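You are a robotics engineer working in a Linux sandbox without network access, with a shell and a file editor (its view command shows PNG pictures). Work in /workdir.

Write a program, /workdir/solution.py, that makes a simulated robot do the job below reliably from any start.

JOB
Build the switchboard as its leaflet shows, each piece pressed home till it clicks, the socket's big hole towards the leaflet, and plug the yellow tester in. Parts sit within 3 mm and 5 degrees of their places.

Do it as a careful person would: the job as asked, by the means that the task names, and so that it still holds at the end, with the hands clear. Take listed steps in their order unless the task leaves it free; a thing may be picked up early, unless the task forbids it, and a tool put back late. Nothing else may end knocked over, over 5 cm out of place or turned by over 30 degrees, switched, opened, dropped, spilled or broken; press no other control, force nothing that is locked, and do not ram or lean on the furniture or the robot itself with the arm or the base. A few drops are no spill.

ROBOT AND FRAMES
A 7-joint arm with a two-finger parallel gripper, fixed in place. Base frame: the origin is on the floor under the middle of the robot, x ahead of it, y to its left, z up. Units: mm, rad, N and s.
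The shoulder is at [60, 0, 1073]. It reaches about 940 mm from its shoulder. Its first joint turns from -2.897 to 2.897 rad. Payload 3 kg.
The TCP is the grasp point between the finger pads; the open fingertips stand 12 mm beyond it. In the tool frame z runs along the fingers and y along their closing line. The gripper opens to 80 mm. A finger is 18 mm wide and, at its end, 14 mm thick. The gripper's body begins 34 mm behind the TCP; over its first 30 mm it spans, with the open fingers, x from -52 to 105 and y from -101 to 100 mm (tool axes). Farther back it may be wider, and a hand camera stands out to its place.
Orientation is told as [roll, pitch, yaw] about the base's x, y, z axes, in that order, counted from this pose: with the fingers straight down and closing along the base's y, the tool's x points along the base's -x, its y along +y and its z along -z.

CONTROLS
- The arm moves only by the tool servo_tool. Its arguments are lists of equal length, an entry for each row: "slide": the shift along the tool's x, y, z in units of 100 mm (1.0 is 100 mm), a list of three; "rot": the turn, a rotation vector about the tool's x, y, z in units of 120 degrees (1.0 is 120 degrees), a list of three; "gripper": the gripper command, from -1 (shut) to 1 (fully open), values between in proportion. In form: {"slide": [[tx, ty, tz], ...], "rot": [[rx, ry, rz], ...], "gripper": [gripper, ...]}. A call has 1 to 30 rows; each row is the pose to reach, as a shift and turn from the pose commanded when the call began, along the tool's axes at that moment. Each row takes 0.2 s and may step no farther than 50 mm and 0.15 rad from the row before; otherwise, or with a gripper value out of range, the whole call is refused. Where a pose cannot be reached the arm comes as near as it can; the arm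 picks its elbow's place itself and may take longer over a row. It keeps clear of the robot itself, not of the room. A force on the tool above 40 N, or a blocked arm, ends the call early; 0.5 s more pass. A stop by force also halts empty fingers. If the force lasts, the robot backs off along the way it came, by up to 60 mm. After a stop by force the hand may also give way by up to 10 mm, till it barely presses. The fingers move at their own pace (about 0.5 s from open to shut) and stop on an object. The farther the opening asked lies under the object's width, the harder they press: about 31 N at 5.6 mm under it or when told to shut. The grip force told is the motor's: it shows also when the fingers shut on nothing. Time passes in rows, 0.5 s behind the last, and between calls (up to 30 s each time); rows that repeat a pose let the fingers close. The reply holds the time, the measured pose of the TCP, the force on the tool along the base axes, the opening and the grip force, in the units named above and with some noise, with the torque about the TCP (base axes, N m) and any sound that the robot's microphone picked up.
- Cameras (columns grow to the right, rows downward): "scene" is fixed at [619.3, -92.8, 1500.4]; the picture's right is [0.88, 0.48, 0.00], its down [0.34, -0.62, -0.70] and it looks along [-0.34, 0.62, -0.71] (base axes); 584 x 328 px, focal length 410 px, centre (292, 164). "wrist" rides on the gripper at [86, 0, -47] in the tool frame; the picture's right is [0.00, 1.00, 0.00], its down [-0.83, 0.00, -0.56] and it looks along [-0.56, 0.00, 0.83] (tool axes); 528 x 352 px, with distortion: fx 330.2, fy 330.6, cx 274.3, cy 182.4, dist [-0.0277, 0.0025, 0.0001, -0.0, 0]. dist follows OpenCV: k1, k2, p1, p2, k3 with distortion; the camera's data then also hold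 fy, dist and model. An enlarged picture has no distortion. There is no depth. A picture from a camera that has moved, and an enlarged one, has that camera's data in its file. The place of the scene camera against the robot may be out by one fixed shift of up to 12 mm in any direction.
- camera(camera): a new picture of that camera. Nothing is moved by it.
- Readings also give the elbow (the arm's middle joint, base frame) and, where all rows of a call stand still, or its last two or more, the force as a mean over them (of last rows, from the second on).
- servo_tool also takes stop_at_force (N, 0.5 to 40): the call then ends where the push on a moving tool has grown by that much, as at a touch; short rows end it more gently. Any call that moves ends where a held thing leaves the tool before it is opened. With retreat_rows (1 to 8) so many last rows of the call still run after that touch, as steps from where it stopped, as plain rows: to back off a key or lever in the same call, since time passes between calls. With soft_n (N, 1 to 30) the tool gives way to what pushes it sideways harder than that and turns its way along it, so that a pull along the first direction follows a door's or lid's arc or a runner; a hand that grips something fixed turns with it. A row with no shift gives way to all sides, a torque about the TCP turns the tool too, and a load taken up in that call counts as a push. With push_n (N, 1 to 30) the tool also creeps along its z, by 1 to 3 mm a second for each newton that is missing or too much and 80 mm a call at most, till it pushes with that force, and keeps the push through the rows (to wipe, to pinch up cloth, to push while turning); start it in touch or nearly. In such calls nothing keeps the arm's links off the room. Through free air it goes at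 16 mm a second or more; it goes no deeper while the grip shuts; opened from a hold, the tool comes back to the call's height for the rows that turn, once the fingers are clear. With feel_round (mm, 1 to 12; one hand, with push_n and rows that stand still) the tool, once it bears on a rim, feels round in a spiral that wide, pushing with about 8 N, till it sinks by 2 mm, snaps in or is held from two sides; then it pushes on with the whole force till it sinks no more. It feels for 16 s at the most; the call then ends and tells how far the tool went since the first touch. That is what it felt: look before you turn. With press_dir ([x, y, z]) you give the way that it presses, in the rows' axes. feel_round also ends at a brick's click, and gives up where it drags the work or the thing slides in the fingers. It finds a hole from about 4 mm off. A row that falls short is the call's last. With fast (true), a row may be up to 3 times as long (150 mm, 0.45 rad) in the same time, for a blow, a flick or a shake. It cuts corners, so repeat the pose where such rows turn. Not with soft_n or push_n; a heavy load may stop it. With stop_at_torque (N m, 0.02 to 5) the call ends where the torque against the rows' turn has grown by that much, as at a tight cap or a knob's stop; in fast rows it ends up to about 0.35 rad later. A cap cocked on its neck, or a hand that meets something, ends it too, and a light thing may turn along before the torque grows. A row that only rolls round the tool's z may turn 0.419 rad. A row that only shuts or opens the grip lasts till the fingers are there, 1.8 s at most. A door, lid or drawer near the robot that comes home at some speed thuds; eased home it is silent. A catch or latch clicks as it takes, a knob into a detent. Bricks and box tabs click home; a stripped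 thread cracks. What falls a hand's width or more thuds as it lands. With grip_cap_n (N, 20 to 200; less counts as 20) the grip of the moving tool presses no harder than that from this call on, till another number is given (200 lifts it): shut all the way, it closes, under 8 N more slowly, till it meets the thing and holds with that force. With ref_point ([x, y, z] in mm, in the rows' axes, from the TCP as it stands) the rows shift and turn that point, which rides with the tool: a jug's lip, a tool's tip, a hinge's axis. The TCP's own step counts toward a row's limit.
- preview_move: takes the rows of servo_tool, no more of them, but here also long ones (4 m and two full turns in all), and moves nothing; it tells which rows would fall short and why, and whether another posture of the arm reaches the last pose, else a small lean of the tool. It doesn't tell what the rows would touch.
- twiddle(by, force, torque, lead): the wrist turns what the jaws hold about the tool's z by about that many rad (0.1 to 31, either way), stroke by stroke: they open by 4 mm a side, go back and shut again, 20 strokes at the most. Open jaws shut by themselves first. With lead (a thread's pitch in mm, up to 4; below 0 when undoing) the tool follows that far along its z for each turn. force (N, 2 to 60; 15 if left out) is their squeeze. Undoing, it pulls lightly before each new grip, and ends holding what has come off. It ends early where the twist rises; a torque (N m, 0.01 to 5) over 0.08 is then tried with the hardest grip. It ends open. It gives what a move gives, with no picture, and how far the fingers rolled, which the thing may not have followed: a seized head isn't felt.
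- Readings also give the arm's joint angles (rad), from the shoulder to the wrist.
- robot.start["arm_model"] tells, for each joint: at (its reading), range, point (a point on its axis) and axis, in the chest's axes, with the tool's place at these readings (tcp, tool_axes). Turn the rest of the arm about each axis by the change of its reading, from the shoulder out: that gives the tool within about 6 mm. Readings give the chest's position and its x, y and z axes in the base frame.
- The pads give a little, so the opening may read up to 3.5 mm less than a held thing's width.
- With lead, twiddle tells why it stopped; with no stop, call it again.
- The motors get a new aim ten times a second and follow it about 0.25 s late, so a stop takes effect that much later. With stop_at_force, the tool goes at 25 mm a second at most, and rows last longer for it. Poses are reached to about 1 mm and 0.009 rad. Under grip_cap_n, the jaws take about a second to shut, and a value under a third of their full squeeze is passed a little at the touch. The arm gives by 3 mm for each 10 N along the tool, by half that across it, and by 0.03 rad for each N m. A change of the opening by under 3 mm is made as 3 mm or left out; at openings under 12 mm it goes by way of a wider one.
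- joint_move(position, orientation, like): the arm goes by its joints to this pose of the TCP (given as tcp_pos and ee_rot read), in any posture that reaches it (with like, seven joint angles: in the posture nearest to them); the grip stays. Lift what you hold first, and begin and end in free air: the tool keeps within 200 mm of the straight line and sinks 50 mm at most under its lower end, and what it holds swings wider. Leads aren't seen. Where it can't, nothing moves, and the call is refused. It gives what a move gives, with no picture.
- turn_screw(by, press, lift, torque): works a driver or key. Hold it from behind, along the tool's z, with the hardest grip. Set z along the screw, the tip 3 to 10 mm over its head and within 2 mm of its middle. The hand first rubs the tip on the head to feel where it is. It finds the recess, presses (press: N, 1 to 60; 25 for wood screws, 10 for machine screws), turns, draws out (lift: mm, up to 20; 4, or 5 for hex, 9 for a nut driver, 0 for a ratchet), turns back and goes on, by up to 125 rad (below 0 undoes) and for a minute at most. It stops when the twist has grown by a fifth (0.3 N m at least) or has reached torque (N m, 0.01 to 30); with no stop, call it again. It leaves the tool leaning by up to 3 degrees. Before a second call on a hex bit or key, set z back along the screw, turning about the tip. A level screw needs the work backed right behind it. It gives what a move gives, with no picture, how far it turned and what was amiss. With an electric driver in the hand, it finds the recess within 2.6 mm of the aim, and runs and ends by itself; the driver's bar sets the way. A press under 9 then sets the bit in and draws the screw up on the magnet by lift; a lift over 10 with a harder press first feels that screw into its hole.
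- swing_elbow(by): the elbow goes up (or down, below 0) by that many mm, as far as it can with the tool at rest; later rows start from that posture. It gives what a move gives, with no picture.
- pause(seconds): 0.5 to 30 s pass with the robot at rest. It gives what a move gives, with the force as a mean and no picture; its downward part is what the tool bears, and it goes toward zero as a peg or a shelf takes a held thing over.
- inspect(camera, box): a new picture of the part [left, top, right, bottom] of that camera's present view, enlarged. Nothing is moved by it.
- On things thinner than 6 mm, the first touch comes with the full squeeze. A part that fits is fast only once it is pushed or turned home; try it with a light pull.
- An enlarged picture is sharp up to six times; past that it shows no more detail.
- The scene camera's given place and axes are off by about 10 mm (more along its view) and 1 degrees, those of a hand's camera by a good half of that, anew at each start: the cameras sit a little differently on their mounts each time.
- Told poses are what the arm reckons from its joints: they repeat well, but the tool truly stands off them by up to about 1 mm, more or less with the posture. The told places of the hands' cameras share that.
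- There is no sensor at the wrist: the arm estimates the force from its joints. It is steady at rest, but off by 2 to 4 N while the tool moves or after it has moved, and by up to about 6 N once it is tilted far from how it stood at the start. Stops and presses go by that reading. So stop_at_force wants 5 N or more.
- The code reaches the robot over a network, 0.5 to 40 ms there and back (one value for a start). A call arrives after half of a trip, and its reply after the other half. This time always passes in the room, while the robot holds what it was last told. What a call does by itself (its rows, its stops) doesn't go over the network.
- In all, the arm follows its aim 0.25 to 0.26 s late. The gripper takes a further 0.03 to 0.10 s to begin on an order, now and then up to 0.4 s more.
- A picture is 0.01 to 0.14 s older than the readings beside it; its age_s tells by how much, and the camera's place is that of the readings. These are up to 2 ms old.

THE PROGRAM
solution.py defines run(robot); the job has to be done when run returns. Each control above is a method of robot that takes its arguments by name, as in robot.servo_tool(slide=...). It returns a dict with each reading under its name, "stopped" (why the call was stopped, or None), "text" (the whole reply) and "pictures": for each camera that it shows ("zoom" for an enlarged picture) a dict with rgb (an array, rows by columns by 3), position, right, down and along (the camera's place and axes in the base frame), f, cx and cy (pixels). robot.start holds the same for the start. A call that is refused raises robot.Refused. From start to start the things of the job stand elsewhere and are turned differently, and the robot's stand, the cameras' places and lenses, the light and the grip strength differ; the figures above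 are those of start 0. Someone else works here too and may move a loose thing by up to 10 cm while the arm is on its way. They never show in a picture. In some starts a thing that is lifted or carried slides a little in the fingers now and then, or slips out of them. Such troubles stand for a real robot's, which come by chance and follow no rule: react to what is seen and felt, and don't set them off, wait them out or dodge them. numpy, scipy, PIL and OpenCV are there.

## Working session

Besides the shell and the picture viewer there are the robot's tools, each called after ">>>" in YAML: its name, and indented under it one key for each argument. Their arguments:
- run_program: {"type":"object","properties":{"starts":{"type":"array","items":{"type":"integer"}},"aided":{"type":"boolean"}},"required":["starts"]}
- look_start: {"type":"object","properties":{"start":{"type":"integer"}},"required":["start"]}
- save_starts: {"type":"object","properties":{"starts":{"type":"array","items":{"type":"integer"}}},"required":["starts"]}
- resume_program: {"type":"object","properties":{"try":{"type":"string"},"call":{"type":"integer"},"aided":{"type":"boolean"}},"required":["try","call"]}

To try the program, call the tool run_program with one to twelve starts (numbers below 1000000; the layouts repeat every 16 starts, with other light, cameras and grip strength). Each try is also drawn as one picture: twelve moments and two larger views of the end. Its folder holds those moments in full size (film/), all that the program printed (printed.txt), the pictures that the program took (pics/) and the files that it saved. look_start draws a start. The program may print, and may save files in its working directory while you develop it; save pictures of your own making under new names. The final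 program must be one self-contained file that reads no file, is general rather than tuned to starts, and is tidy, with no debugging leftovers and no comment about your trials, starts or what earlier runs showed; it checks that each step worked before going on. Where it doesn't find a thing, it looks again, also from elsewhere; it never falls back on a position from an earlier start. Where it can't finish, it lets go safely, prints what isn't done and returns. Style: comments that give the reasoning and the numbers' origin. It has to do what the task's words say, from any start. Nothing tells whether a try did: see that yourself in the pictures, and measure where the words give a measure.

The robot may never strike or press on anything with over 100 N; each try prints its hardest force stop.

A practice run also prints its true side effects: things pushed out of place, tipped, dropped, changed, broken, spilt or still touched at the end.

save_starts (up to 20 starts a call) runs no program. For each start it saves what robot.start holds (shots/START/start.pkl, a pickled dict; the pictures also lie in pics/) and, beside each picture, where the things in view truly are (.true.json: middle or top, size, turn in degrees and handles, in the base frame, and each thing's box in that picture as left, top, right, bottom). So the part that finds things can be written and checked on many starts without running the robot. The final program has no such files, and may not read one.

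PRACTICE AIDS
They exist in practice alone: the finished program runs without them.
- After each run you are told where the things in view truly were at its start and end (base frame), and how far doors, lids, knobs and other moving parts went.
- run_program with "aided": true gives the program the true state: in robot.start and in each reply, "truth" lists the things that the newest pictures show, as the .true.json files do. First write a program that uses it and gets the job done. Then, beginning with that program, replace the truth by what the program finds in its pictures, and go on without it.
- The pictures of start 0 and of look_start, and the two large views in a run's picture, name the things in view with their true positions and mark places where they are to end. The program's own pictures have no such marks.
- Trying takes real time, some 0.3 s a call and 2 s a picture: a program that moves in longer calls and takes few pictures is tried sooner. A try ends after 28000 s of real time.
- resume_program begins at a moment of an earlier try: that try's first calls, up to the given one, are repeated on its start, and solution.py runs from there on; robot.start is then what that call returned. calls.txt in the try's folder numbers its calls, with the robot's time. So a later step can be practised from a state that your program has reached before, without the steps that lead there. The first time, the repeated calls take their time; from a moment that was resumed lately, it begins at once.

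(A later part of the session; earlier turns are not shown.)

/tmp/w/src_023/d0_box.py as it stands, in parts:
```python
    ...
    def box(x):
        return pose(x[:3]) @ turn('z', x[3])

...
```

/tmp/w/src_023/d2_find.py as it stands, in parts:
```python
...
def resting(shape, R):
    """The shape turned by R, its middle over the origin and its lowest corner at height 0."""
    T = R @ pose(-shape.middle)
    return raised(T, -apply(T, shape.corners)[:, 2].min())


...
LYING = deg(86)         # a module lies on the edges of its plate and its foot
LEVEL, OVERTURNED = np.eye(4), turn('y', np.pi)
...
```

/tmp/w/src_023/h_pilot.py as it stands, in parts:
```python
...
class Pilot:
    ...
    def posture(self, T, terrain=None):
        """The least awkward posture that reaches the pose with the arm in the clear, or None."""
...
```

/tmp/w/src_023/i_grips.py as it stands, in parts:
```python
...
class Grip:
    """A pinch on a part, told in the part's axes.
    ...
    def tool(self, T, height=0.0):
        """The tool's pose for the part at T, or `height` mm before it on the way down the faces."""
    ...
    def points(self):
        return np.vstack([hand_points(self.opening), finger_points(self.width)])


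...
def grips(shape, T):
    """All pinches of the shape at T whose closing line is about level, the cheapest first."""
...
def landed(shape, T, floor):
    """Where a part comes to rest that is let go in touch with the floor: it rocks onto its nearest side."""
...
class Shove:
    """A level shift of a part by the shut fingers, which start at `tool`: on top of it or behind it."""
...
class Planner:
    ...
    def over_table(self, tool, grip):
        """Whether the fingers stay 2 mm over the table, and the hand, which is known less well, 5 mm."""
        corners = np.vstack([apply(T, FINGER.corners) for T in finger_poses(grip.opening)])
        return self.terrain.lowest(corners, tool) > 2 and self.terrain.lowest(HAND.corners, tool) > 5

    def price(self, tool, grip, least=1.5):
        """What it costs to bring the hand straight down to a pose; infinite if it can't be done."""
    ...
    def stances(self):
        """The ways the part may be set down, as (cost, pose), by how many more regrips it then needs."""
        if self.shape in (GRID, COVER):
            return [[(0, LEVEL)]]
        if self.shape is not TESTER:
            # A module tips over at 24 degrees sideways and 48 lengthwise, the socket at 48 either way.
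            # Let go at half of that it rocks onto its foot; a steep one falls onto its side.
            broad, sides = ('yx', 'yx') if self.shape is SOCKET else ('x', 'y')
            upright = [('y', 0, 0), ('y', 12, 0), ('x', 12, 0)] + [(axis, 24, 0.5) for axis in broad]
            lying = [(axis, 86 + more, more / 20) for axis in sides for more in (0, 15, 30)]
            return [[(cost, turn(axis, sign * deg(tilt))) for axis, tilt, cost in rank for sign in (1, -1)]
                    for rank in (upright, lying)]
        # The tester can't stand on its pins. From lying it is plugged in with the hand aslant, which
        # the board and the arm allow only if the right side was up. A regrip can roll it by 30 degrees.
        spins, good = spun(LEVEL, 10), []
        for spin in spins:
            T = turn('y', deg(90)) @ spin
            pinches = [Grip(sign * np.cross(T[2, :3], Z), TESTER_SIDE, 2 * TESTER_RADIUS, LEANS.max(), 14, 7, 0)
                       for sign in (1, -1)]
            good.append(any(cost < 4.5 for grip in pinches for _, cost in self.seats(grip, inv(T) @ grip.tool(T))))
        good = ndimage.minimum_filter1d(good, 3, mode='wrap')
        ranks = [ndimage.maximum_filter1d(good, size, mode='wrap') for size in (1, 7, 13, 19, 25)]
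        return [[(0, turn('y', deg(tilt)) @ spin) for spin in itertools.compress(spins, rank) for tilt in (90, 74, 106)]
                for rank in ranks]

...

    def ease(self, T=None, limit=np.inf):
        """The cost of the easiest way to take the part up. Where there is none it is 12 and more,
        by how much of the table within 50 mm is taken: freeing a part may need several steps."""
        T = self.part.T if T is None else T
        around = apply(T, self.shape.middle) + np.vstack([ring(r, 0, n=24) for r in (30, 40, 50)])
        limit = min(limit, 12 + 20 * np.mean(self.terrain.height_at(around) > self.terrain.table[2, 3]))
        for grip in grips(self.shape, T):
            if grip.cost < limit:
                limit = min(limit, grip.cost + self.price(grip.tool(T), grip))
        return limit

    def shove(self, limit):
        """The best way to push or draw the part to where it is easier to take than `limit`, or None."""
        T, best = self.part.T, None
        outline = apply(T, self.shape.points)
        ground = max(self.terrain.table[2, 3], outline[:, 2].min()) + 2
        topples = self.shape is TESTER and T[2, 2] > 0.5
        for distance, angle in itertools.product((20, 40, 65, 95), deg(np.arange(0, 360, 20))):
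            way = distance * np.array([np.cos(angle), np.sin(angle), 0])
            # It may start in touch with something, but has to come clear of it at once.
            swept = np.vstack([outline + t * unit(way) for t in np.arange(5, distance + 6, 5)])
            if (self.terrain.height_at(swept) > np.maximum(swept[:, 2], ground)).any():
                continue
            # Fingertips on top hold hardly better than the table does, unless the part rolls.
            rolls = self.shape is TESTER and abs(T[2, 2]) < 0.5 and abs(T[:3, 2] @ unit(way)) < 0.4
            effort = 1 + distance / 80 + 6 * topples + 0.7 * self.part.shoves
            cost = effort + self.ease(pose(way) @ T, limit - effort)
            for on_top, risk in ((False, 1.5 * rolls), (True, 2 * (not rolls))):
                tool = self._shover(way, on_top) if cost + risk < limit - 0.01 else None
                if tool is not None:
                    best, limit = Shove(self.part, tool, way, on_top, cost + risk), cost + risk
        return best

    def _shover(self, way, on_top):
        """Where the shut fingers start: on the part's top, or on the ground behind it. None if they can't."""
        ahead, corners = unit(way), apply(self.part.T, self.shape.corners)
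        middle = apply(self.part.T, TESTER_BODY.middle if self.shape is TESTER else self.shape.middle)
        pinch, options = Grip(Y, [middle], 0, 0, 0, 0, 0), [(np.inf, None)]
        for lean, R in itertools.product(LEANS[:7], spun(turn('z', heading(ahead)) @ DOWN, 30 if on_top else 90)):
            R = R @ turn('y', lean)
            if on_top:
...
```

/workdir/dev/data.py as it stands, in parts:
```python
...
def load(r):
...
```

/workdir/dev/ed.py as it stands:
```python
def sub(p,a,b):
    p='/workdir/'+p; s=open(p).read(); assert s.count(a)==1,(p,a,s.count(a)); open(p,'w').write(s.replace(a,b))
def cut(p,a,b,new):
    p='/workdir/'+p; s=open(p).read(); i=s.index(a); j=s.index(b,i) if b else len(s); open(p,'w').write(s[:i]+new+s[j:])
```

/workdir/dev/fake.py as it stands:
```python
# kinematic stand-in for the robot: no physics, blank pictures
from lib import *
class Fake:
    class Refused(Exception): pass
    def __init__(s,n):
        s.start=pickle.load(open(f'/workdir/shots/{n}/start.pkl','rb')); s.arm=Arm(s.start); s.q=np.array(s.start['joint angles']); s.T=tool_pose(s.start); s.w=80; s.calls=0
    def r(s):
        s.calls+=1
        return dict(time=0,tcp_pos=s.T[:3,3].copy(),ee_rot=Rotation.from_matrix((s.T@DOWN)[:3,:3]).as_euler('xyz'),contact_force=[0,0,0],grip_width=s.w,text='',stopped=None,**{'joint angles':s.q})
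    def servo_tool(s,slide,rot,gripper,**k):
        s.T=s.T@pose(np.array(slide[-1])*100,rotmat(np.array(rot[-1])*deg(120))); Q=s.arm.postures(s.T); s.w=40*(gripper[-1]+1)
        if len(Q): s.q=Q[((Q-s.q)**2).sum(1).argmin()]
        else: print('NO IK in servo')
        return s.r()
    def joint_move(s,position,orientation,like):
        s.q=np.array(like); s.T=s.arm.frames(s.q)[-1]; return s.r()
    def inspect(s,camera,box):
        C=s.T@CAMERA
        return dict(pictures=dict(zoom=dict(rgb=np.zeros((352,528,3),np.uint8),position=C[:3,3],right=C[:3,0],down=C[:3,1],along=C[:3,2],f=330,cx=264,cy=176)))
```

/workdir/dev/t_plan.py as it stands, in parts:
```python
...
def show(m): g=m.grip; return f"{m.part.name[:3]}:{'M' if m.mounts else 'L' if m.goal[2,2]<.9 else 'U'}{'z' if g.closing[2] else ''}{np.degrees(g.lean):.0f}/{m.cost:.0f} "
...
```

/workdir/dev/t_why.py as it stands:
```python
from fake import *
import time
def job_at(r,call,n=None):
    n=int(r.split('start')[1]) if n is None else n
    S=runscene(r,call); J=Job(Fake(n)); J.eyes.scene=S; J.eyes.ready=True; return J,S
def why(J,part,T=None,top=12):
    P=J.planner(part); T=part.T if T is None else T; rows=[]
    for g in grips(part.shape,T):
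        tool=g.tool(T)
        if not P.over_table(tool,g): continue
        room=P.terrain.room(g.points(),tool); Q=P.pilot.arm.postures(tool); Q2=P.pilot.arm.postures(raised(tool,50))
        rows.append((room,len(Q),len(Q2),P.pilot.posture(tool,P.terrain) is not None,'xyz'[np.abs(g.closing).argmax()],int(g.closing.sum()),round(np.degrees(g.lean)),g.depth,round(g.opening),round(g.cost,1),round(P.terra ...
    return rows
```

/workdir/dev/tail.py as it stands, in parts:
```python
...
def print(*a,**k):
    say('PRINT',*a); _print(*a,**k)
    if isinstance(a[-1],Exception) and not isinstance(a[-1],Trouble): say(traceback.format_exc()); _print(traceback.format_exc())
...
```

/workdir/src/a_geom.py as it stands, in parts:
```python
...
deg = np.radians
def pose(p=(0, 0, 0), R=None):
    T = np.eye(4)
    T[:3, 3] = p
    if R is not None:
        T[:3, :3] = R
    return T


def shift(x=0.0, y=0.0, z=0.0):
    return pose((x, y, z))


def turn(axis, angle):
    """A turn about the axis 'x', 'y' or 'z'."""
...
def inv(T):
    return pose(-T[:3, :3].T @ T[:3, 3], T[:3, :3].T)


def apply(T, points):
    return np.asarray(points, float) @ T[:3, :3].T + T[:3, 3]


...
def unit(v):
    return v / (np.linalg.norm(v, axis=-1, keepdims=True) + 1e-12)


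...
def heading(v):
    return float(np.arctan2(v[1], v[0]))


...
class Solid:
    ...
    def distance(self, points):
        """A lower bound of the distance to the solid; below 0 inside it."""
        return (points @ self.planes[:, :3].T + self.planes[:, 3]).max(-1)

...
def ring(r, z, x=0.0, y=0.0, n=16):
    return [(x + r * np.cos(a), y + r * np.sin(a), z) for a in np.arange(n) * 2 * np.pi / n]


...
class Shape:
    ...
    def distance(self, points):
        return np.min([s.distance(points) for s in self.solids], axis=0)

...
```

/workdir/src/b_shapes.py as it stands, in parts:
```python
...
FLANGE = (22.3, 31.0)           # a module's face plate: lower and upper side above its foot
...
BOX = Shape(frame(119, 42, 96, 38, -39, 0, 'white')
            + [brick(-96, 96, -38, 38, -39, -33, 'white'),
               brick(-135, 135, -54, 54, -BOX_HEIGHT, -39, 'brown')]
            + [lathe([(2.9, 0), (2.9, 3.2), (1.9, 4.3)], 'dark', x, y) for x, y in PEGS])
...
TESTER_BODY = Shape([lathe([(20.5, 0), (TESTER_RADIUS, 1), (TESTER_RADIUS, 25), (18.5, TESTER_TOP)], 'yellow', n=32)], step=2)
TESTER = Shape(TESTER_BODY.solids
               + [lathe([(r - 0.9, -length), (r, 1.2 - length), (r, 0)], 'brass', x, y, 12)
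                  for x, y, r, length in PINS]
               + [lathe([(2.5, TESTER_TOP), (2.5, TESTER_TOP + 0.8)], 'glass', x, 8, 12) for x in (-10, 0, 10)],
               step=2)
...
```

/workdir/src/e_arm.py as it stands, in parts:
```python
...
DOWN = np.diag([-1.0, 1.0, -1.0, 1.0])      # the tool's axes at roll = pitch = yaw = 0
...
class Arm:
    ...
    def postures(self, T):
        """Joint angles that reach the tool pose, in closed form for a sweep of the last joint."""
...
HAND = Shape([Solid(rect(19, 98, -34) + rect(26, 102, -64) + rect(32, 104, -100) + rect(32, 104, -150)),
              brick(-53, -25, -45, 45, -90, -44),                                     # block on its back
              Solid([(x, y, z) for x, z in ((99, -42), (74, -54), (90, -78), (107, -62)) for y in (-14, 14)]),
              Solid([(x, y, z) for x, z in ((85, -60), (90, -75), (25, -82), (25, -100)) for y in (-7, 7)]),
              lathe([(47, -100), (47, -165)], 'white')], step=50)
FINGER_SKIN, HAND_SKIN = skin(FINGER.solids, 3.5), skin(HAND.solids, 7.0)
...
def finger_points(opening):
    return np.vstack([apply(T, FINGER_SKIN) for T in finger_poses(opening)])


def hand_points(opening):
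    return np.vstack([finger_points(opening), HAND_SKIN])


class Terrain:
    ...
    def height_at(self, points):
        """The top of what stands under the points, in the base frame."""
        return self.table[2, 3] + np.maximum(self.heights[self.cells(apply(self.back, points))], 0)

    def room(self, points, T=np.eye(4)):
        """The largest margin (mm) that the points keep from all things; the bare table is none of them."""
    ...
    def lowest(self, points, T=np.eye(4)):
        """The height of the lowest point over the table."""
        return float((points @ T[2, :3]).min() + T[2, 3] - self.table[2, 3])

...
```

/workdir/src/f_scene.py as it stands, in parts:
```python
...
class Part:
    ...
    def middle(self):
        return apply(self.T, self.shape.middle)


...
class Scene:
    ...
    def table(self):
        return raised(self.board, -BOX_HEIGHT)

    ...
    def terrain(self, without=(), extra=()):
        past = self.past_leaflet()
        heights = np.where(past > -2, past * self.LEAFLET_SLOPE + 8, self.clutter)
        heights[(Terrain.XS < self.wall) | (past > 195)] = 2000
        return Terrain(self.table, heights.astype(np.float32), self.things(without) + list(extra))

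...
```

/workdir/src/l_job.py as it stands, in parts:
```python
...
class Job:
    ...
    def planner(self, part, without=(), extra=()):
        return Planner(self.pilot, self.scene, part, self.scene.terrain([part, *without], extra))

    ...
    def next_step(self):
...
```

```bash
cd /workdir/dev; ./e <<'P'
from t_why import *
for r,c in (('030_start79',60),('030_start79',110),('027_start63',85)):
    J,S=job_at(r,c); p=S.parts[1]
    print(r,c,'shoulder',apply(inv(S.table),J.hand.arm.shoulder).round(),'leaflet',S.leaflet,S.skew,'wall',S.wall, 'part',apply(inv(S.table),p.middle).round(1),'z axis',(inv(S.table)@p.T)[:3,2].round(2),'yaxis',(inv(S.table)@p.T)[:3,1].round(2))
    rows=why(J,p); print(len(rows),'ease',J.planner(p).ease())
    for x in sorted([x for x in rows if x[1]],key=lambda x:(-x[0],x[10]))[:14]: print(x)
    print('--no IK')
    for x in sorted([x for x in rows if not x[1]],key=lambda x:(-x[0],x[10]))[:10]: print(x)
P
```

```text
030_start79 60 shoulder [ 187. -677.  354.] leaflet 176.0 -0.01000000000000005 wall -299.5 part [-95.4 120.2   9.8] z axis [ 0.93 -0.36  0.1 ] yaxis [0.36 0.93 0.01]
612 ease 12.0
(0.0, 10, 13, True, 'y', 1, 30, 6.5, 59, np.float64(2.4), 0.1, -15.7, inf)
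(0.0, 10, 13, True, 'y', 1, 30, 6.5, 52, np.float64(3.2), 0.1, -15.7, inf)
(0.0, 8, 13, True, 'y', 1, 30, 10, 59, np.float64(1.7), 3.6, -12.2, inf)
(0.0, 8, 13, True, 'y', 1, 30, 10, 52, np.float64(2.5), 3.6, -12.2, inf)
(0.0, 20, 22, True, 'y', 1, 40, 6.5, 59, np.float64(2.7), 6.1, -15.7, inf)
(0.0, 20, 22, True, 'y', 1, 40, 6.5, 52, np.float64(3.5), 6.1, -15.7, inf)
(0.0, 7, 13, True, 'y', 1, 30, 13, 59, np.float64(1.2), 6.6, -9.2, inf)
(0.0, 7, 13, True, 'y', 1, 30, 13, 52, np.float64(2.0), 6.6, -9.2, inf)
(0.0, 5, 13, True, 'y', 1, 30, 16, 59, np.float64(0.9), 9.6, -6.2, inf)
(0.0, 5, 13, True, 'y', 1, 30, 16, 52, np.float64(1.7), 9.6, -6.2, inf)
(0.0, 20, 22, True, 'y', 1, 40, 10, 59, np.float64(2.0), 9.6, -12.2, inf)
(0.0, 20, 22, True, 'y', 1, 40, 10, 52, np.float64(2.8), 9.6, -12.2, inf)
(0.0, 13, 19, True, 'y', 1, 40, 6.5, 56, np.float64(3.7), 9.8, -12.2, inf)
(0.0, 13, 19, True, 'y', 1, 40, 6.5, 49, np.float64(4.5), 9.8, -12.2, inf)
--no IK
(18.0, 0, 0, False, 'z', -1, 0, 6.5, 48, np.float64(4.5), -41.5, -9.2, inf)
(18.0, 0, 0, False, 'z', -1, 0, 6.5, 41, np.float64(5.3), -41.5, -9.6, inf)
(18.0, 0, 0, False, 'z', -1, 0, 10, 48, np.float64(3.8), -38.0, -5.7, inf)
(18.0, 0, 0, False, 'z', -1, 0, 10, 41, np.float64(4.6), -38.0, -6.1, inf)
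(12.0, 0, 0, False, 'z', 1, 14, 6.5, 48, np.float64(4.9), -37.2, -9.2, inf)
(12.0, 0, 0, False, 'z', 1, 14, 6.5, 41, np.float64(5.7), -37.2, -9.6, inf)
(12.0, 0, 0, False, 'z', -1, 0, 13, 48, np.float64(3.3), -35.0, -2.8, inf)
(12.0, 0, 0, False, 'z', -1, 0, 13, 41, np.float64(4.1), -35.0, -3.1, inf)
(12.0, 0, 0, False, 'z', -1, 7, 6.5, 48, np.float64(4.7), -29.5, -9.2, inf)
(12.0, 0, 0, False, 'z', -1, 7, 6.5, 41, np.float64(5.5), -29.5, -9.6, inf)
030_start79 110 shoulder [ 187. -677.  354.] leaflet 176.0 -0.01000000000000005 wall -299.5 part [-97.7 121.6  10.2] z axis [ 0.93 -0.35  0.09] yaxis [-0.35 -0.94  0.  ]
624 ease 12.0
(0.0, 19, 22, True, 'y', -1, 40, 6.5, 59, np.float64(2.6), 5.4, -16.2, inf)
(0.0, 19, 22, True, 'y', -1, 40, 6.5, 52, np.float64(3.4), 5.4, -16.2, inf)
(0.0, 19, 22, True, 'y', -1, 40, 10, 59, np.float64(1.9), 8.9, -12.7, inf)
(0.0, 19, 22, True, 'y', -1, 40, 10, 52, np.float64(2.7), 8.9, -12.7, inf)
(0.0, 24, 27, True, 'y', -1, 46, 6.5, 59, np.float64(2.8), 9.5, -16.2, inf)
(0.0, 24, 27, True, 'y', -1, 46, 6.5, 52, np.float64(3.6), 9.5, -16.2, inf)
(0.0, 19, 22, True, 'y', -1, 40, 13, 59, np.float64(1.4), 11.9, -9.7, inf)
(0.0, 19, 22, True, 'y', -1, 40, 13, 52, np.float64(2.2), 11.9, -9.7, inf)
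(0.0, 23, 31, True, 'y', -1, 50, 6.5, 59, np.float64(2.9), 12.3, -16.2, inf)
(0.0, 23, 31, True, 'y', -1, 50, 6.5, 52, np.float64(3.7), 12.3, -16.2, inf)
(0.0, 13, 24, True, 'y', -1, 46, 6.5, 56, np.float64(3.8), 12.6, -13.0, inf)
(0.0, 13, 24, True, 'y', -1, 46, 6.5, 49, np.float64(4.6), 12.6, -13.0, inf)
(0.0, 23, 27, True, 'y', -1, 46, 10, 59, np.float64(2.1), 13.0, -12.7, inf)
(0.0, 23, 27, True, 'y', -1, 46, 10, 52, np.float64(2.9), 13.0, -12.7, inf)
--no IK
(18.0, 0, 0, False, 'z', -1, 0, 6.5, 48, np.float64(4.4), -40.7, -10.3, inf)
(18.0, 0, 0, False, 'z', -1, 0, 6.5, 41, np.float64(5.2), -40.7, -10.6, inf)
(12.0, 0, 0, False, 'z', 1, 14, 6.5, 48, np.float64(4.8), -38.5, -10.3, inf)
(12.0, 0, 0, False, 'z', 1, 14, 6.5, 41, np.float64(5.6), -38.5, -10.6, inf)
(12.0, 0, 0, False, 'z', -1, 0, 10, 48, np.float64(3.7), -37.2, -6.8, inf)
(12.0, 0, 0, False, 'z', -1, 0, 10, 41, np.float64(4.5), -37.2, -7.1, inf)
(12.0, 0, 0, False, 'z', -1, 0, 13, 48, np.float64(3.2), -36.3, -3.8, inf)
(12.0, 0, 0, False, 'z', -1, 0, 13, 41, np.float64(4.0), -36.3, -4.1, inf)
(12.0, 0, 0, False, 'z', -1, 7, 6.5, 48, np.float64(4.6), -28.7, -10.3, inf)
(12.0, 0, 0, False, 'z', -1, 7, 6.5, 41, np.float64(5.4), -28.7, -10.6, inf)
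027_start63 85 shoulder [ 188. -678.  353.] leaflet 175.0 -5.551115123125783e-17 wall -298.0 part [-95.5 119.9  10.6] z axis [ 0.93 -0.36  0.1 ] yaxis [0.36 0.93 0.  ]
624 ease 6.706162913517883
(1.5, 18, 29, True, 'y', -1, -30, 6.5, 59, np.float64(2.4), -1.3, -16.4, np.float64(4.3))
(1.5, 18, 29, True, 'y', -1, -30, 6.5, 52, np.float64(3.2), -1.3, -16.4, np.float64(4.3))
(0.0, 8, 12, True, 'y', 1, 30, 6.5, 59, np.float64(2.4), -4.3, -16.4, inf)
(0.0, 8, 12, True, 'y', 1, 30, 6.5, 52, np.float64(3.2), -4.3, -16.4, inf)
(0.0, 6, 12, True, 'y', 1, 30, 10, 59, np.float64(1.7), -0.8, -12.9, inf)
(0.0, 6, 12, True, 'y', 1, 30, 10, 52, np.float64(2.5), -0.8, -12.9, inf)
(0.0, 5, 12, True, 'y', 1, 30, 13, 59, np.float64(1.2), 2.2, -9.9, inf)
(0.0, 17, 28, True, 'y', -1, -30, 10, 59, np.float64(1.7), 2.2, -12.9, inf)
(0.0, 5, 12, True, 'y', 1, 30, 13, 52, np.float64(2.0), 2.2, -9.9, inf)
(0.0, 17, 28, True, 'y', -1, -30, 10, 52, np.float64(2.5), 2.2, -12.9, inf)
(0.0, 2, 12, True, 'y', 1, 30, 16, 59, np.float64(0.9), 5.2, -6.9, inf)
(0.0, 13, 28, True, 'y', -1, -30, 13, 59, np.float64(1.2), 5.2, -9.9, inf)
(0.0, 2, 12, True, 'y', 1, 30, 16, 52, np.float64(1.7), 5.2, -6.9, inf)
(0.0, 13, 28, True, 'y', -1, -30, 13, 52, np.float64(2.0), 5.2, -9.9, inf)
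--no IK
(18.0, 0, 0, False, 'z', -1, 0, 6.5, 48, np.float64(4.5), -39.4, -10.2, inf)
(18.0, 0, 0, False, 'z', -1, 0, 6.5, 41, np.float64(5.3), -39.4, -10.5, inf)
(12.0, 0, 0, False, 'z', 1, 14, 6.5, 48, np.float64(4.9), -37.6, -10.2, inf)
(12.0, 0, 0, False, 'z', 1, 14, 6.5, 41, np.float64(5.7), -37.6, -10.5, inf)
(12.0, 0, 0, False, 'z', -1, 0, 10, 48, np.float64(3.8), -36.0, -6.7, inf)
(12.0, 0, 0, False, 'z', -1, 0, 10, 41, np.float64(4.6), -36.0, -7.0, inf)
(12.0, 0, 0, False, 'z', -1, 0, 13, 48, np.float64(3.3), -33.0, -3.7, inf)
(12.0, 0, 0, False, 'z', -1, 0, 13, 41, np.float64(4.1), -33.0, -4.0, inf)
(12.0, 0, 0, False, 'z', -1, 7, 6.5, 48, np.float64(4.7), -27.5, -10.2, inf)
(12.0, 0, 0, False, 'z', -1, 7, 6.5, 41, np.float64(5.5), -27.5, -10.5, inf)
```

```bash
cd /workdir/dev; ./e <<'P'
from t_why import *
J,S=job_at('030_start79',110); p=S.parts[1]; P=J.planner(p)
def clear(P,pts,tool):
    # exact-ish clearance by the known solids
    w=apply(tool,pts); d=BOX.distance(apply(inv(S.board),w)).min()
    l=apply(inv(S.table),w); lf=((S.leaflet+S.skew*l[:,0]-l[:,1])*S.LEAFLET_SLOPE+l[:,2]).min()/np.hypot(1,S.LEAFLET_SLOPE)
    return round(d,1),round(lf,1)
half=p.shape.high[0]
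faces={'y':(Y,[(x,0,z) for x in (-half,half) for z in FLANGE],45),'z':(Z,[(x,0,p.shape.middle[2]) for x in (1.4-half,half-1.4)],34.2)}
for nm,(c,f,w) in faces.items():
  for sg in (1,-1):
    for lean in range(-40,45,2):
        g=Grip(sg*c,f,w,deg(lean),8,7,0); tool=g.tool(p.T)
        Q=J.pilot.arm.postures(tool)
        if len(Q): print(nm,sg,lean,len(Q),P.over_table(tool,g),P.terrain.room(g.points(),tool),clear(P,g.points(),tool),J.pilot.posture(tool,P.terrain) is not None)
P
```

```text
y 1 -40 23 False 0.0 (np.float64(0.0), np.float64(8.7)) True
y 1 -38 22 False 0.0 (np.float64(-0.1), np.float64(9.3)) True
y 1 -36 23 True 0.0 (np.float64(-0.3), np.float64(9.9)) True
y 1 -34 20 True 0.0 (np.float64(-0.5), np.float64(10.4)) True
y 1 -32 16 True 0.0 (np.float64(-0.8), np.float64(10.9)) True
y -1 32 7 True 0.0 (np.float64(1.1), np.float64(10.9)) True
y -1 34 12 True 0.0 (np.float64(0.5), np.float64(10.4)) True
y -1 36 16 True 0.0 (np.float64(0.0), np.float64(9.9)) True
y -1 38 18 True 0.0 (np.float64(-0.2), np.float64(9.3)) True
y -1 40 19 True 0.0 (np.float64(-1.6), np.float64(8.7)) True
y -1 42 21 True 0.0 (np.float64(-1.9), np.float64(8.1)) True
y -1 44 24 True 0.0 (np.float64(-1.7), np.float64(7.4)) True
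z 1 34 6 True 0.0 (np.float64(-1.7), np.float64(35.3)) True
z 1 36 17 True 0.0 (np.float64(-2.0), np.float64(35.5)) True
z 1 38 21 True 0.0 (np.float64(-2.2), np.float64(35.8)) True
z 1 40 23 True 0.0 (np.float64(-4.3), np.float64(36.0)) True
z 1 42 24 True 0.0 (np.float64(-5.0), np.float64(36.2)) True
z 1 44 25 True 0.0 (np.float64(-6.6), np.float64(36.5)) True
z -1 -40 24 False 0.0 (np.float64(-4.5), np.float64(36.0)) True
z -1 -38 23 False 0.0 (np.float64(-4.8), np.float64(35.8)) True
z -1 -36 17 False 0.0 (np.float64(-4.6), np.float64(35.5)) True
z -1 -34 5 True 0.0 (np.float64(-3.2), np.float64(35.3)) True
```

```bash
cd /workdir/dev; ./e <<'P'
from t_why import *
J,S=job_at('030_start79',110); p=S.parts[1]; P=J.planner(p); arm=J.pilot.arm
print(arm.upper,arm.fore,arm.hand,arm.limits[3], np.arctan2(arm.upper[0], arm.upper[2]) - np.arctan2(arm.fore[0], arm.fore[2]))
def clear(pts,tool):
    w=apply(tool,pts); d=BOX.distance(apply(inv(S.board),w)).min()
    l=apply(inv(S.table),w); lf=((S.leaflet+S.skew*l[:,0]-l[:,1])*S.LEAFLET_SLOPE+l[:,2]).min()/np.hypot(1,S.LEAFLET_SLOPE)
    return min(d,lf)
for spot in ((-98,122),(-125,128),(-59,96),(-85,100)):
  c=apply(S.table,(*spot,0)); rad=heading(c-arm.shoulder); print(spot,'reach',np.linalg.norm((c-arm.shoulder)[:2]).round())
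  pts=hand_points(0); res=[]
  for yaw in range(0,360,15):
    best=None
    for lean in range(0,45,3):
      for side in range(-60,61,15):
        R=turn('z',rad+deg(side))@turn('y',-deg(lean))@turn('z',-deg(side)+deg(yaw))@DOWN
        tool=pose(c+[0,0,10-apply(R,finger_points(0))[:,2].min()])@R
        if P.terrain.lowest(HAND.corners,tool)<5: continue
        cl=clear(pts,tool)
        if (best is None or cl>best[0]) and len(arm.postures(tool)) and J.pilot.posture(tool,P.terrain) is not None: best=(round(float(cl),1),lean,side)
    res.append((yaw,best))
  print([r for r in res if r[1] and r[1][0]>0])
P
```

```text
[ 82.453  -0.021 315.963] [-82.497   0.002 383.986] [-87.998  -0.024 206.946] [0.105 3.037] 0.4668911487790124
(-98, 122) reach 849.0
[(0, (1.3, 33, -45)), (15, (1.5, 33, -45)), (135, (0.2, 21, 0)), (150, (8.5, 24, 30)), (165, (15.2, 33, 45)), (180, (10.4, 33, 45)), (195, (2.6, 33, 45)), (210, (1.1, 24, 15)), (315, (0.9, 24, -30)), (345, (1.2, 33, 30))]
(-125, 128) reach 864.0
[(45, (4.4, 30, -15)), (150, (5.9, 30, 15)), (165, (13.0, 36, 30)), (180, (8.5, 30, 15)), (195, (2.5, 36, 30)), (210, (0.2, 33, 15)), (225, (0.7, 33, -15)), (315, (1.0, 30, 0)), (330, (1.8, 30, -15))]
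(-59, 96) reach 811.0
[(0, (15.9, 24, 45)), (15, (10.5, 12, 45)), (30, (2.7, 12, 30)), (45, (0.7, 9, 30)), (60, (2.6, 15, 60)), (75, (1.5, 9, 30)), (90, (0.6, 9, -30)), (105, (0.8, 15, -60)), (120, (2.0, 15, -60)), (135, (5.3, 15, -60)), (150, (8.5, 9, -30)), (165, (8.5, 9, -15)), (180, (9.9, 9, 30)), (195, (10.7, 15, 60)), (210, (6.5, 12, 45)), (225, (4.8, 18, 60)), (240, (1.9, 15, 60)), (255, (0.8, 15, 60)), (270, (0.5, 9, -30)), (285, (1.3, 9, -30)), (300, (1.4, 9, -30)), (330, (7.7, 9, 30)), (345, (20.9, 15, 45))]
(-85, 100) reach 823.0
[(0, (13.2, 12, -15)), (15, (5.4, 15, 30)), (60, (1.1, 27, 60)), (135, (0.8, 18, -45)), (150, (5.9, 12, -15)), (165, (5.7, 12, -15)), (180, (9.0, 24, 60)), (195, (6.9, 27, 60)), (210, (4.8, 18, 45)), (240, (0.5, 27, 60)), (255, (1.5, 18, 45)), (300, (0.4, 18, -45)), (330, (7.1, 18, 45)), (345, (17.9, 27, 45))]
```

```bash
cd /workdir; dev/e <<'P'
from ed import *
cut('src/i_grips.py','    def ease(self, T=None, limit=np.inf):',None,'''    def ease(self, T=None, limit=np.inf):
        """The cost of the easiest way to take the part up. Where there is none it is 12 and more, as
        freeing a part may need several steps: by how much of the table within 50 mm is taken, and by
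        how far it lies past the 780 mm that the arm reaches with the fingers straight down."""
        T = self.part.T if T is None else T
        middle = apply(T, self.shape.middle)
        around = middle + np.vstack([ring(r, 0, n=24) for r in (30, 40, 50)])
        limit = min(limit, 12 + 20 * np.mean(self.terrain.height_at(around) > self.terrain.table[2, 3])
                    + max(np.linalg.norm((middle - self.pilot.arm.shoulder)[:2]) - 780, 0) / 5)
        for grip in grips(self.shape, T):
            if grip.cost < limit:
                limit = min(limit, grip.cost + self.price(grip.tool(T), grip))
        return limit

    def shove(self, limit):
        """The best way to push or draw the part to where it is easier to take than `limit`, or None."""
        T, options = self.part.T, []
        outline = apply(T, self.shape.points)
        ground = max(self.terrain.table[2, 3], outline[:, 2].min()) + 2
        topples = self.shape is TESTER and T[2, 2] > 0.5
        for distance, angle in itertools.product((20, 40, 65, 95), deg(np.arange(0, 360, 20))):
            way = distance * np.array([np.cos(angle), np.sin(angle), 0])
            # It may start in touch with something, but has to come clear of it at once.
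            swept = np.vstack([outline + t * unit(way) for t in np.arange(5, distance + 6, 5)])
            if (self.terrain.height_at(swept) > np.maximum(swept[:, 2], ground)).any():
                continue
            # Fingertips on top hold hardly better than the table does, unless the part rolls.
            rolls = self.shape is TESTER and abs(T[2, 2]) < 0.5 and abs(T[:3, 2] @ unit(way)) < 0.4
            effort = 1 + distance / 80 + 6 * topples + 0.7 * self.part.shoves
            cost = effort + self.ease(pose(way) @ T, limit - effort)
            options += [(cost + 1.5 * rolls, way, False), (cost + 4 * (not rolls), way, True)]
        for cost, way, on_top in sorted(options, key=lambda option: option[0]):
            tool = self._shover(way, on_top) if cost < limit - 0.01 else None
            if tool is not None:
                return Shove(self.part, tool, way, on_top, cost)
        return None

    def _attitudes(self, ahead):
        """Ways to hold the shut hand for a shove, as (cost, turn): best upright and with a flat side
        ahead. It may lean a little any way to clear something, and further outwards to gain reach."""
        outwards = heading(self.part.middle - self.pilot.arm.shoulder)
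        leans = [(0, 0), *itertools.product((10, 20), range(0, 360, 45)), *itertools.product((27, 34), range(-45, 46, 15))]
        return sorted(((3 * lean + 0.5 * (yaw % 90 > 0), turn('z', outwards + side) @ turn('y', -lean)
                        @ turn('z', heading(ahead) + deg(yaw) - outwards - side) @ DOWN)
                       for lean, side in deg(leans) for yaw in range(0, 360, 15)), key=lambda option: option[0])

    def _shover(self, way, on_top):
        """Where the shut fingers start: on the part's top, or behind it. None if they can't."""
        ahead, corners = unit(way), apply(self.part.T, self.shape.corners)
        middle = apply(self.part.T, TESTER_BODY.middle if self.shape is TESTER else self.shape.middle)
        bottom, top = corners[:, 2].min(), corners[:, 2].max()
        pinch, stroke = Grip(Y, [middle], 0, 0, 0, 0, 0), way + Shove.GAP * ahead
        rear = middle + (((corners - middle) @ ahead).min() - Shove.GAP) * ahead
        best, best_cost = None, np.inf
        # A low push does not tip the part over; a high one keeps the hand over the box.
        for (cost, R), height in itertools.product(self._attitudes(ahead), (top,) if on_top else (bottom + 4, top - 9)):
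            cost += 0.6 * (height > bottom + 4)
            if cost >= best_cost:
                continue
            fingers = apply(R, finger_points(0))
            lift = height - fingers[:, 2].min()
            # The point that touches first is brought onto the line through the part's middle.
            low = fingers[fingers[:, 2] + lift < top + 1]
            first = (low if on_top else low[low @ ahead > (low @ ahead).max() - 1]).mean(0)
            tool = pose((*((middle if on_top else rear) - first)[:2], lift)) @ R
            if self.terrain.room(pinch.points(), pose(stroke) @ tool) < 3:
                continue
            for t in (0, 1, 0.33, 0.67):
                cost += self.price(pose(t * stroke) @ tool, pinch, 3) / 4 if cost < best_cost else 0
            if cost < best_cost and self.shape.distance(apply(inv(self.part.T) @ tool, HAND_SKIN)).min() > 8:
                best, best_cost = tool, cost
        return best
''')
sub('src/i_grips.py','''            return [[(cost, turn(axis, sign * deg(tilt))) for axis, tilt, cost in rank for sign in (1, -1)]
                    for rank in (upright, lying)]''','''            # Out of a tight spot it may only come as it is, on its end or its face.
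            return [[(cost, turn(axis, sign * deg(tilt))) for axis, tilt, cost in rank for sign in (1, -1)]
                    for rank in (upright, lying, [('x', 86, 0), ('x', 180, 0)])]''')
P
cd dev; ./e <<'P'
from t_why import *
for r,c in (('030_start79',60),('030_start79',110),('030_start79',139),('027_start63',62),('027_start63',85)):
    J,S=job_at(r,c); p=S.parts[1]; P=J.planner(p); t=time.time(); e=P.ease(); v=P.shove(e)
    print(r,c,'ease',round(e,1),round(time.time()-t,1),'s',end=' ')
    if v:
        L=inv(S.table)@v.tool; print('top' if v.on_top else 'behind',(v.way@S.board[:3,:3]).round(),'cost',round(v.cost,1),'tcp',L[:3,3].round(),'z',L[:3,2].round(2),'y',L[:3,1].round(2),'room',P.terrain.room(hand_points(0),v.tool),'after',round(P.ease(pose(v.way)@p.T),1))
    else: print(None)
P
```

```text
030_start79 60 ease 25.2 11.1 s behind [19. -5.  0.] cost 4.5 tcp [-135.  133.   31.] z [-0.19  0.53 -0.83] y [ 0.98  0.05 -0.19] room 7.5 after 3.3
030_start79 110 ease 25.6 11.6 s behind [19. -5.  0.] cost 5.3 tcp [-135.  134.   32.] z [-0.32  0.46 -0.83] y [ 0.94  0.08 -0.32] room 7.5 after 3.3
030_start79 139 ease 25.6 12.5 s behind [95.  8. -0.] cost 7.8 tcp [-142.  124.   32.] z [-0.32  0.46 -0.83] y [ 0.95  0.16 -0.28] room 4.5 after 4.9
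027_start63 62 ease 25.3 10.6 s behind [19. -5.  0.] cost 4.5 tcp [-135.  132.   31.] z [-0.19  0.53 -0.83] y [ 0.98  0.05 -0.19] room 7.5 after 3.3
027_start63 85 ease 6.7 10.1 s behind [19. -5.  0.] cost 4.5 tcp [-134.  132.   33.] z [-0.32  0.46 -0.83] y [ 0.95  0.08 -0.32] room 7.5 after 3.3
```

```bash
cd /workdir/dev; cat > t_stuck.py <<'P'
# drop a module anywhere near the box / walls and see whether the planner gets it mounted
from t_why import *
from t_plan import show
RUN={}
for r in sorted(glob.glob('/workdir/runs/02[378]_start*')):
    if os.path.exists(r+'/states.pkl'): RUN[int(r.split('start')[1])%16]=os.path.basename(r)
def sim(J,S,until,steps=12,rnd=None):
    out=[]
    def carry(m):
        m.part.T=m.goal if m.mounts else landed(m.part.shape,m.goal,S.table[2,3]); m.part.mounted=m.mounts
        if not m.mounts or m.cost>4.5: out.append(show(m))
    def shove(v):
        w=v.way*(0.05 if v.on_top and v.part.shape is not TESTER else 0.9); c=v.part.middle
        v.part.T=pose(w+c)@turn('z',0 if rnd is None or v.on_top else rnd.normal()*0.004*np.linalg.norm(w))@pose(-c)@v.part.T; v.part.shoves+=1; out.append(f'{v.part.name[:3]}:{"DRAG" if v.on_top else "PUSH"}{(v.way@S.board[:3,:3])[:2].round()} ')
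    J.carry_out=carry; J.handler.shove=shove
    for p in S.parts: p.examined=True
    try:
        for k in range(steps):
            if until(): break
            J.next_step()()
        else: out.append('**LOOP**')
    except Trouble as t: out.append('**'+str(t))
    return ''.join(out)
def case(seed):
    rnd=np.random.default_rng(seed); lay=seed%16; r=RUN[lay]
    st=pickle.load(open(f'/workdir/runs/{r}/states.pkl','rb')); k=rnd.integers(1,8)
    c=next(c for c in sorted(st) if all(p['mounted'] for p in st[c]['parts'][:k]))
    J,S=job_at(r,c,lay); p=S.parts[k]; S.setbacks=[]; ter=S.terrain([p])
    while True:
        zone=rnd.choice(3,p=(.6,.25,.15))
        xy=[(rnd.uniform(-150,150),rnd.uniform(70,160)),(rnd.uniform(-180,180),rnd.uniform(-110,70)),(rnd.uniform(-285,-220),rnd.uniform(-300,100))][zone]
        side=rnd.choice(4,p=(.55,.15,.15,.15)); R=turn('z',rnd.uniform(0,7))@[turn('y',LYING),LEVEL,OVERTURNED,turn('x',LYING)][side]
        T=S.table@shift(*xy)@resting(p.shape,R); w=apply(T,p.shape.points)
        if (ter.height_at(w)<=S.table[2,3]).all(): break
    p.T=T; return J,S,p,rnd,f'{seed} lay{lay} {p.name[:6]} {np.round(xy)} {["lying","up","over","end"][side]} reach {np.linalg.norm((p.middle-J.hand.arm.shoulder)[:2]):.0f}: '
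if __name__=='__main__':
  for seed in (range(*map(int,sys.argv[2:])) if sys.argv[1]=='r' else map(int,sys.argv[1:])):
    t=time.time(); J,S,p,rnd,head=case(seed)
    print(head+sim(J,S,lambda:p.mounted,12,rnd),round(time.time()-t),flush=True)
P
export OMP_NUM_THREADS=1 OPENBLAS_NUM_THREADS=1; (timeout 560 python t_stuck.py r 0 200 2 > /tmp/s0.txt 2>&1 &) ; timeout 560 python t_stuck.py r 1 200 2 > /tmp/s1.txt 2>&1; sort -n /tmp/s0.txt /tmp/s1.txt | cut -c1-200
```

```text
0 lay0 power  [-168.   21.] lying reach 784: pow:Lz20/8 pow:U-14/2  2
1 lay1 circui [-231. -136.] lying reach 576: cir:L-14/4 cir:U-14/2  2
2 lay2 power  [-105.  109.] up reach 808:  1
3 lay3 power  [  5. 109.] up reach 800:  0
4 lay4 power  [143.  77.] end reach 690: pow:U-7/4  2
5 lay5 pilot  [-257. -219.] lying reach 644: pil:DRAG[ 53. -37.] pil:DRAG[ 53. -37.] pil:DRAG[ 53. -37.] pil:U50/8  33
6 lay6 circui [118. 103.] over reach 763: cir:L-14/7 cir:U-14/6  2
7 lay7 socket [-66.  93.] over reach 790: soc:L0/5 soc:U-14/2  1
8 lay8 power  [-257. -151.] lying reach 751: pow:L-26/4 pow:U-14/3  2
9 lay9 bell b [ 31. 140.] lying reach 802: soc:U0/3 bel:PUSH[-14. -38.] bel:L0/5 bel:U-14/3  11
10 lay10 power  [-251. -171.] lying reach 668: pow:Lz46/8 pow:U-14/2  2
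11 lay11 first  [30. 73.] end reach 752: fir:PUSH[18.  8.] fir:U20/7  6
12 lay12 pilot  [-241. -254.] end reach 601: pil:PUSH[64. 11.] pil:U0/6  28
13 lay13 socket [-245. -299.] end reach 624: soc:PUSH[56. 33.] soc:U-14/3  9
14 lay14 second [161. -52.] end reach 559: sec:U-14/4  1
15 lay15 socket [ 26. -84.] lying reach 616: soc:Lz0/4 soc:U-14/2  1
16 lay0 circui [-122.  101.] lying reach 838: cir:DRAG[-46. -46.] cir:DRAG[-46. -46.] cir:DRAG[-46. -46.] cir:L14/9 cir:U-14/2  53
17 lay1 power  [31. 78.] up reach 691: soc:DRAG[-35.  20.] soc:DRAG[-26.  31.] soc:DRAG[-26.  31.] soc:DRAG[-39.   7.] soc:DRAG[-39.   7.] soc:DRAG[-39.   7.] pow:DRAG[-22.  61.] pow:DRAG[-22.  61.] p
18 lay2 socket [-99. 136.] over reach 832: soc:L30/6 soc:U0/2  1
19 lay3 pilot  [ 44. 119.] up reach 804: pil:U-7/9  4
20 lay4 socket [-113.  117.] up reach 790: soc:U0/3  1
21 lay5 bell b [-93. 141.] lying reach 898: tes:L-20/6 soc:U14/5 **there is no way to take the bell button 107
22 lay6 power  [-123.  129.] lying reach 833: pow:Lz20/9 pow:U-14/2  2
23 lay7 first  [24. 85.] over reach 746: fir:L-7/7 fir:U-14/2  1
24 lay8 bell b [ 22. 116.] over reach 823: bel:L-14/8 bel:U-14/2  2
25 lay9 circui [-85. 103.] lying reach 783: cir:L7/3 cir:U-14/2  1
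26 lay10 socket [-130.  134.] up reach 887: **there is no way to take the socket 51
27 lay11 first  [-114.   99.] lying reach 802: fir:Lz7/8 fir:U-14/2  2
28 lay12 pilot  [-228.   80.] lying reach 836: pil:U40/6  2
29 lay13 socket [ 6. 94.] lying reach 761: soc:U0/3  1
30 lay14 first  [-122.  123.] lying reach 798: fir:U-14/7  1
31 lay15 circui [145. 133.] lying reach 812: cir:PUSH[ 33. -23.] cir:Lz-7/8 cir:U40/3  8
32 lay0 socket [-37.  99.] over reach 809: soc:L7/3 soc:L-26/3 soc:U-14/2  4
33 lay1 socket [-135.   80.] lying reach 728: soc:Lz0/5 soc:U-14/2  2
34 lay2 first  [-266.  -12.] lying reach 767: fir:U-30/8 fir:U0/3  9
35 lay3 first  [ -51. -110.] up reach 603:  0
36 lay4 bell b [-172.  -27.] lying reach 690: bel:L0/6 bel:U-14/4  6
37 lay5 second [-41.  89.] up reach 835: tes:L-20/6 soc:U20/10 sec:U14/7  31
38 lay6 second [ 66. 127.] lying reach 791: sec:Lz14/9 sec:U-20/3  3
39 lay7 socket [-109.   98.] end reach 815: soc:L-20/5 soc:U0/3  2
40 lay8 circui [-117.  127.] over reach 889: **there is no way to take the circuit breaker 33
41 lay9 pilot  [-67. 123.] over reach 798: pil:L7/3 pil:L-30/3 pil:U-14/2  3
42 lay10 first  [-82. 130.] over reach 869: fir:DRAG[ 56. -33.] fir:DRAG[ 14. -38.] fir:DRAG[ 56. -33.] fir:DRAG[ 56. -33.] fir:DRAG[ 56. -33.] fir:DRAG[ 56. -33.] fir:PUSH[ 64. -11.] fir:L20/6 fir:L-
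43 lay11 circui [-144.  146.] lying reach 855: cir:Lz-26/8 cir:U-14/3  2
44 lay12 pilot  [-284.   19.] end reach 820: **there is no way to take the pilot lamp 20
45 lay13 socket [ 79. 143.] lying reach 784: soc:U0/4  1
46 lay14 circui [-235. -273.] lying reach 545: cir:L-26/4 cir:U-14/3  5
47 lay15 first  [33. 76.] end reach 769: fir:PUSH[-16.  11.] fir:U0/7  9
48 lay0 first  [-124.  113.] over reach 850: fir:PUSH[-11.  16.] fir:L30/7 fir:U-14/2  11
49 lay1 first  [-248. -292.] lying reach 468: fir:PUSH[ 35. -20.] fir:U-14/5  18
50 lay2 power  [-39. 142.] lying reach 823: pow:PUSH[-39.  -7.] pow:L14/3 pow:U-14/2  7
51 lay3 bell b [-221. -215.] lying reach 595: bel:U-20/4  1
52 lay4 socket [ 40. 139.] end reach 765: soc:L0/5 soc:U0/2  1
53 lay5 power  [-60. 124.] over reach 874: tes:L-20/6 soc:U14/6 **there is no way to take the power switch 75
54 lay6 bell b [-126.  122.] end reach 827: bel:U20/5  1
55 lay7 socket [-21. 117.] up reach 793:  0
56 lay8 bell b [144. 135.] up reach 810: bel:PUSH[39. -7.]  8
57 lay9 first  [-253. -221.] up reach 559: fir:U-26/4  7
58 lay10 circui [-265. -245.] lying reach 619: cir:U-30/3  1
59 lay11 power  [-113.  -81.] lying reach 629: pow:Lz-7/6 pow:U-20/2  2
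60 lay12 second [-62. 115.] end reach 786: sec:U-7/4  1
61 lay13 bell b [-115.  133.] up reach 849: bel:U-30/5  3
62 lay14 circui [  40. -105.] up reach 527:  0
63 lay15 circui [-261. -185.] lying reach 667: cir:PUSH[ 25. -92.] cir:Lz46/9 cir:U-14/2  17
64 lay0 circui [-130.   99.] lying reach 839: cir:PUSH[17. 36.] cir:Lz30/9 cir:U-14/2  15
65 lay1 second [ 19. 133.] up reach 747: sec:U0/3  2
66 lay2 socket [-76. 128.] up reach 818: soc:U14/3  1
67 lay3 power  [ 4. 97.] lying reach 789: pow:Lz0/7 pow:U-14/2  2
68 lay4 circui [171.  15.] up reach 626: cir:U-14/3  1
69 lay5 first  [  80. -108.] up reach 622:  0
```

```bash
cd /workdir; for f in runs/*/verbose.txt; do awk -v f=$f '/SHOVE/{s=$0; n=1; next} n&&/examine/{print substr(f,6,12), s, "=>", $0; n=0}' $f; done | sed -E 's/[0-9]+ p[0-9]+ +//g' | cut -c1-200 | tail -40; grep "^17 " /tmp/s1.txt; grep "^42 " /tmp/s0.txt
```

```text
018_start33/ SHOVE pilot lamp [ 32. -95.  11.] tilt 85 top [-13. -15.   0.] => examine pilot lamp [  16. -111.   11.] tilt 86 11.6mm 179.9d
018_start37/ SHOVE socket [17. 95. 16.] tilt 1 top [-16.  12.  -0.] => examine socket [ -2. 108.  16.] tilt 0 11.1mm 0.3d
021_start38/ SHOVE bell button [-63. 122.  15.] tilt 1 top [17. 10. -0.] => examine bell button [-43.  89.  16.] tilt 0 39.8mm 1.4d
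021_start38/ SHOVE bell button [-43.  89.  16.] tilt 0 top [-39.  -7.   0.] => examine bell button [-66.  84.   9.] tilt 86 18.0mm 86.0d
022_start44/ SHOVE power switch [-143.  125.   11.] tilt 84 behind [35. 20. -0.] => examine power switch [-118.  136.   11.] tilt 84 14.3mm 21.8d
022_start47/ SHOVE first light switch [-95. 120.  10.] tilt 86 top [ 39. -10.   0.] => examine first light switch [-93. 119.  10.] tilt 84 2.7mm 180.0d
022_start47/ SHOVE first light switch [-93. 119.  10.] tilt 84 top [19. -5.  0.] => examine first light switch [-93. 119.  10.] tilt 85 12.1mm 179.9d
028_start70/ SHOVE bell button [-63. 122.  16.] tilt 1 top [20.  3. -0.] => examine bell button [-36. 127.  10.] tilt 86 10.3mm 180.0d
028_start71/ SHOVE socket [ 25. 129.  15.] tilt 0 behind [-0. 20. -0.] => examine socket [ 24. 149.  15.] tilt 0 1.2mm 1.5d
030_start79/ SHOVE first light switch [-95. 120.  10.] tilt 86 top [ 39. -10.   0.] => examine first light switch [-98. 122.  10.] tilt 85 24.0mm 179.9d
17 lay1 power  [31. 78.] up reach 691: soc:DRAG[-35.  20.] soc:DRAG[-26.  31.] soc:DRAG[-26.  31.] soc:DRAG[-39.   7.] soc:DRAG[-39.   7.] soc:DRAG[-39.   7.] pow:DRAG[-22.  61.] pow:DRAG[-22.  61.] pow:DRAG[-14.  38.] pow:DRAG[-14.  38.] pow:DRAG[13. 15.] pow:DRAG[-14.  38.] **LOOP** 194
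42 lay10 first  [-82. 130.] over reach 869: fir:DRAG[ 56. -33.] fir:DRAG[ 14. -38.] fir:DRAG[ 56. -33.] fir:DRAG[ 56. -33.] fir:DRAG[ 56. -33.] fir:DRAG[ 56. -33.] fir:PUSH[ 64. -11.] fir:L20/6 fir:L-14/4 fir:U-14/3  151
```

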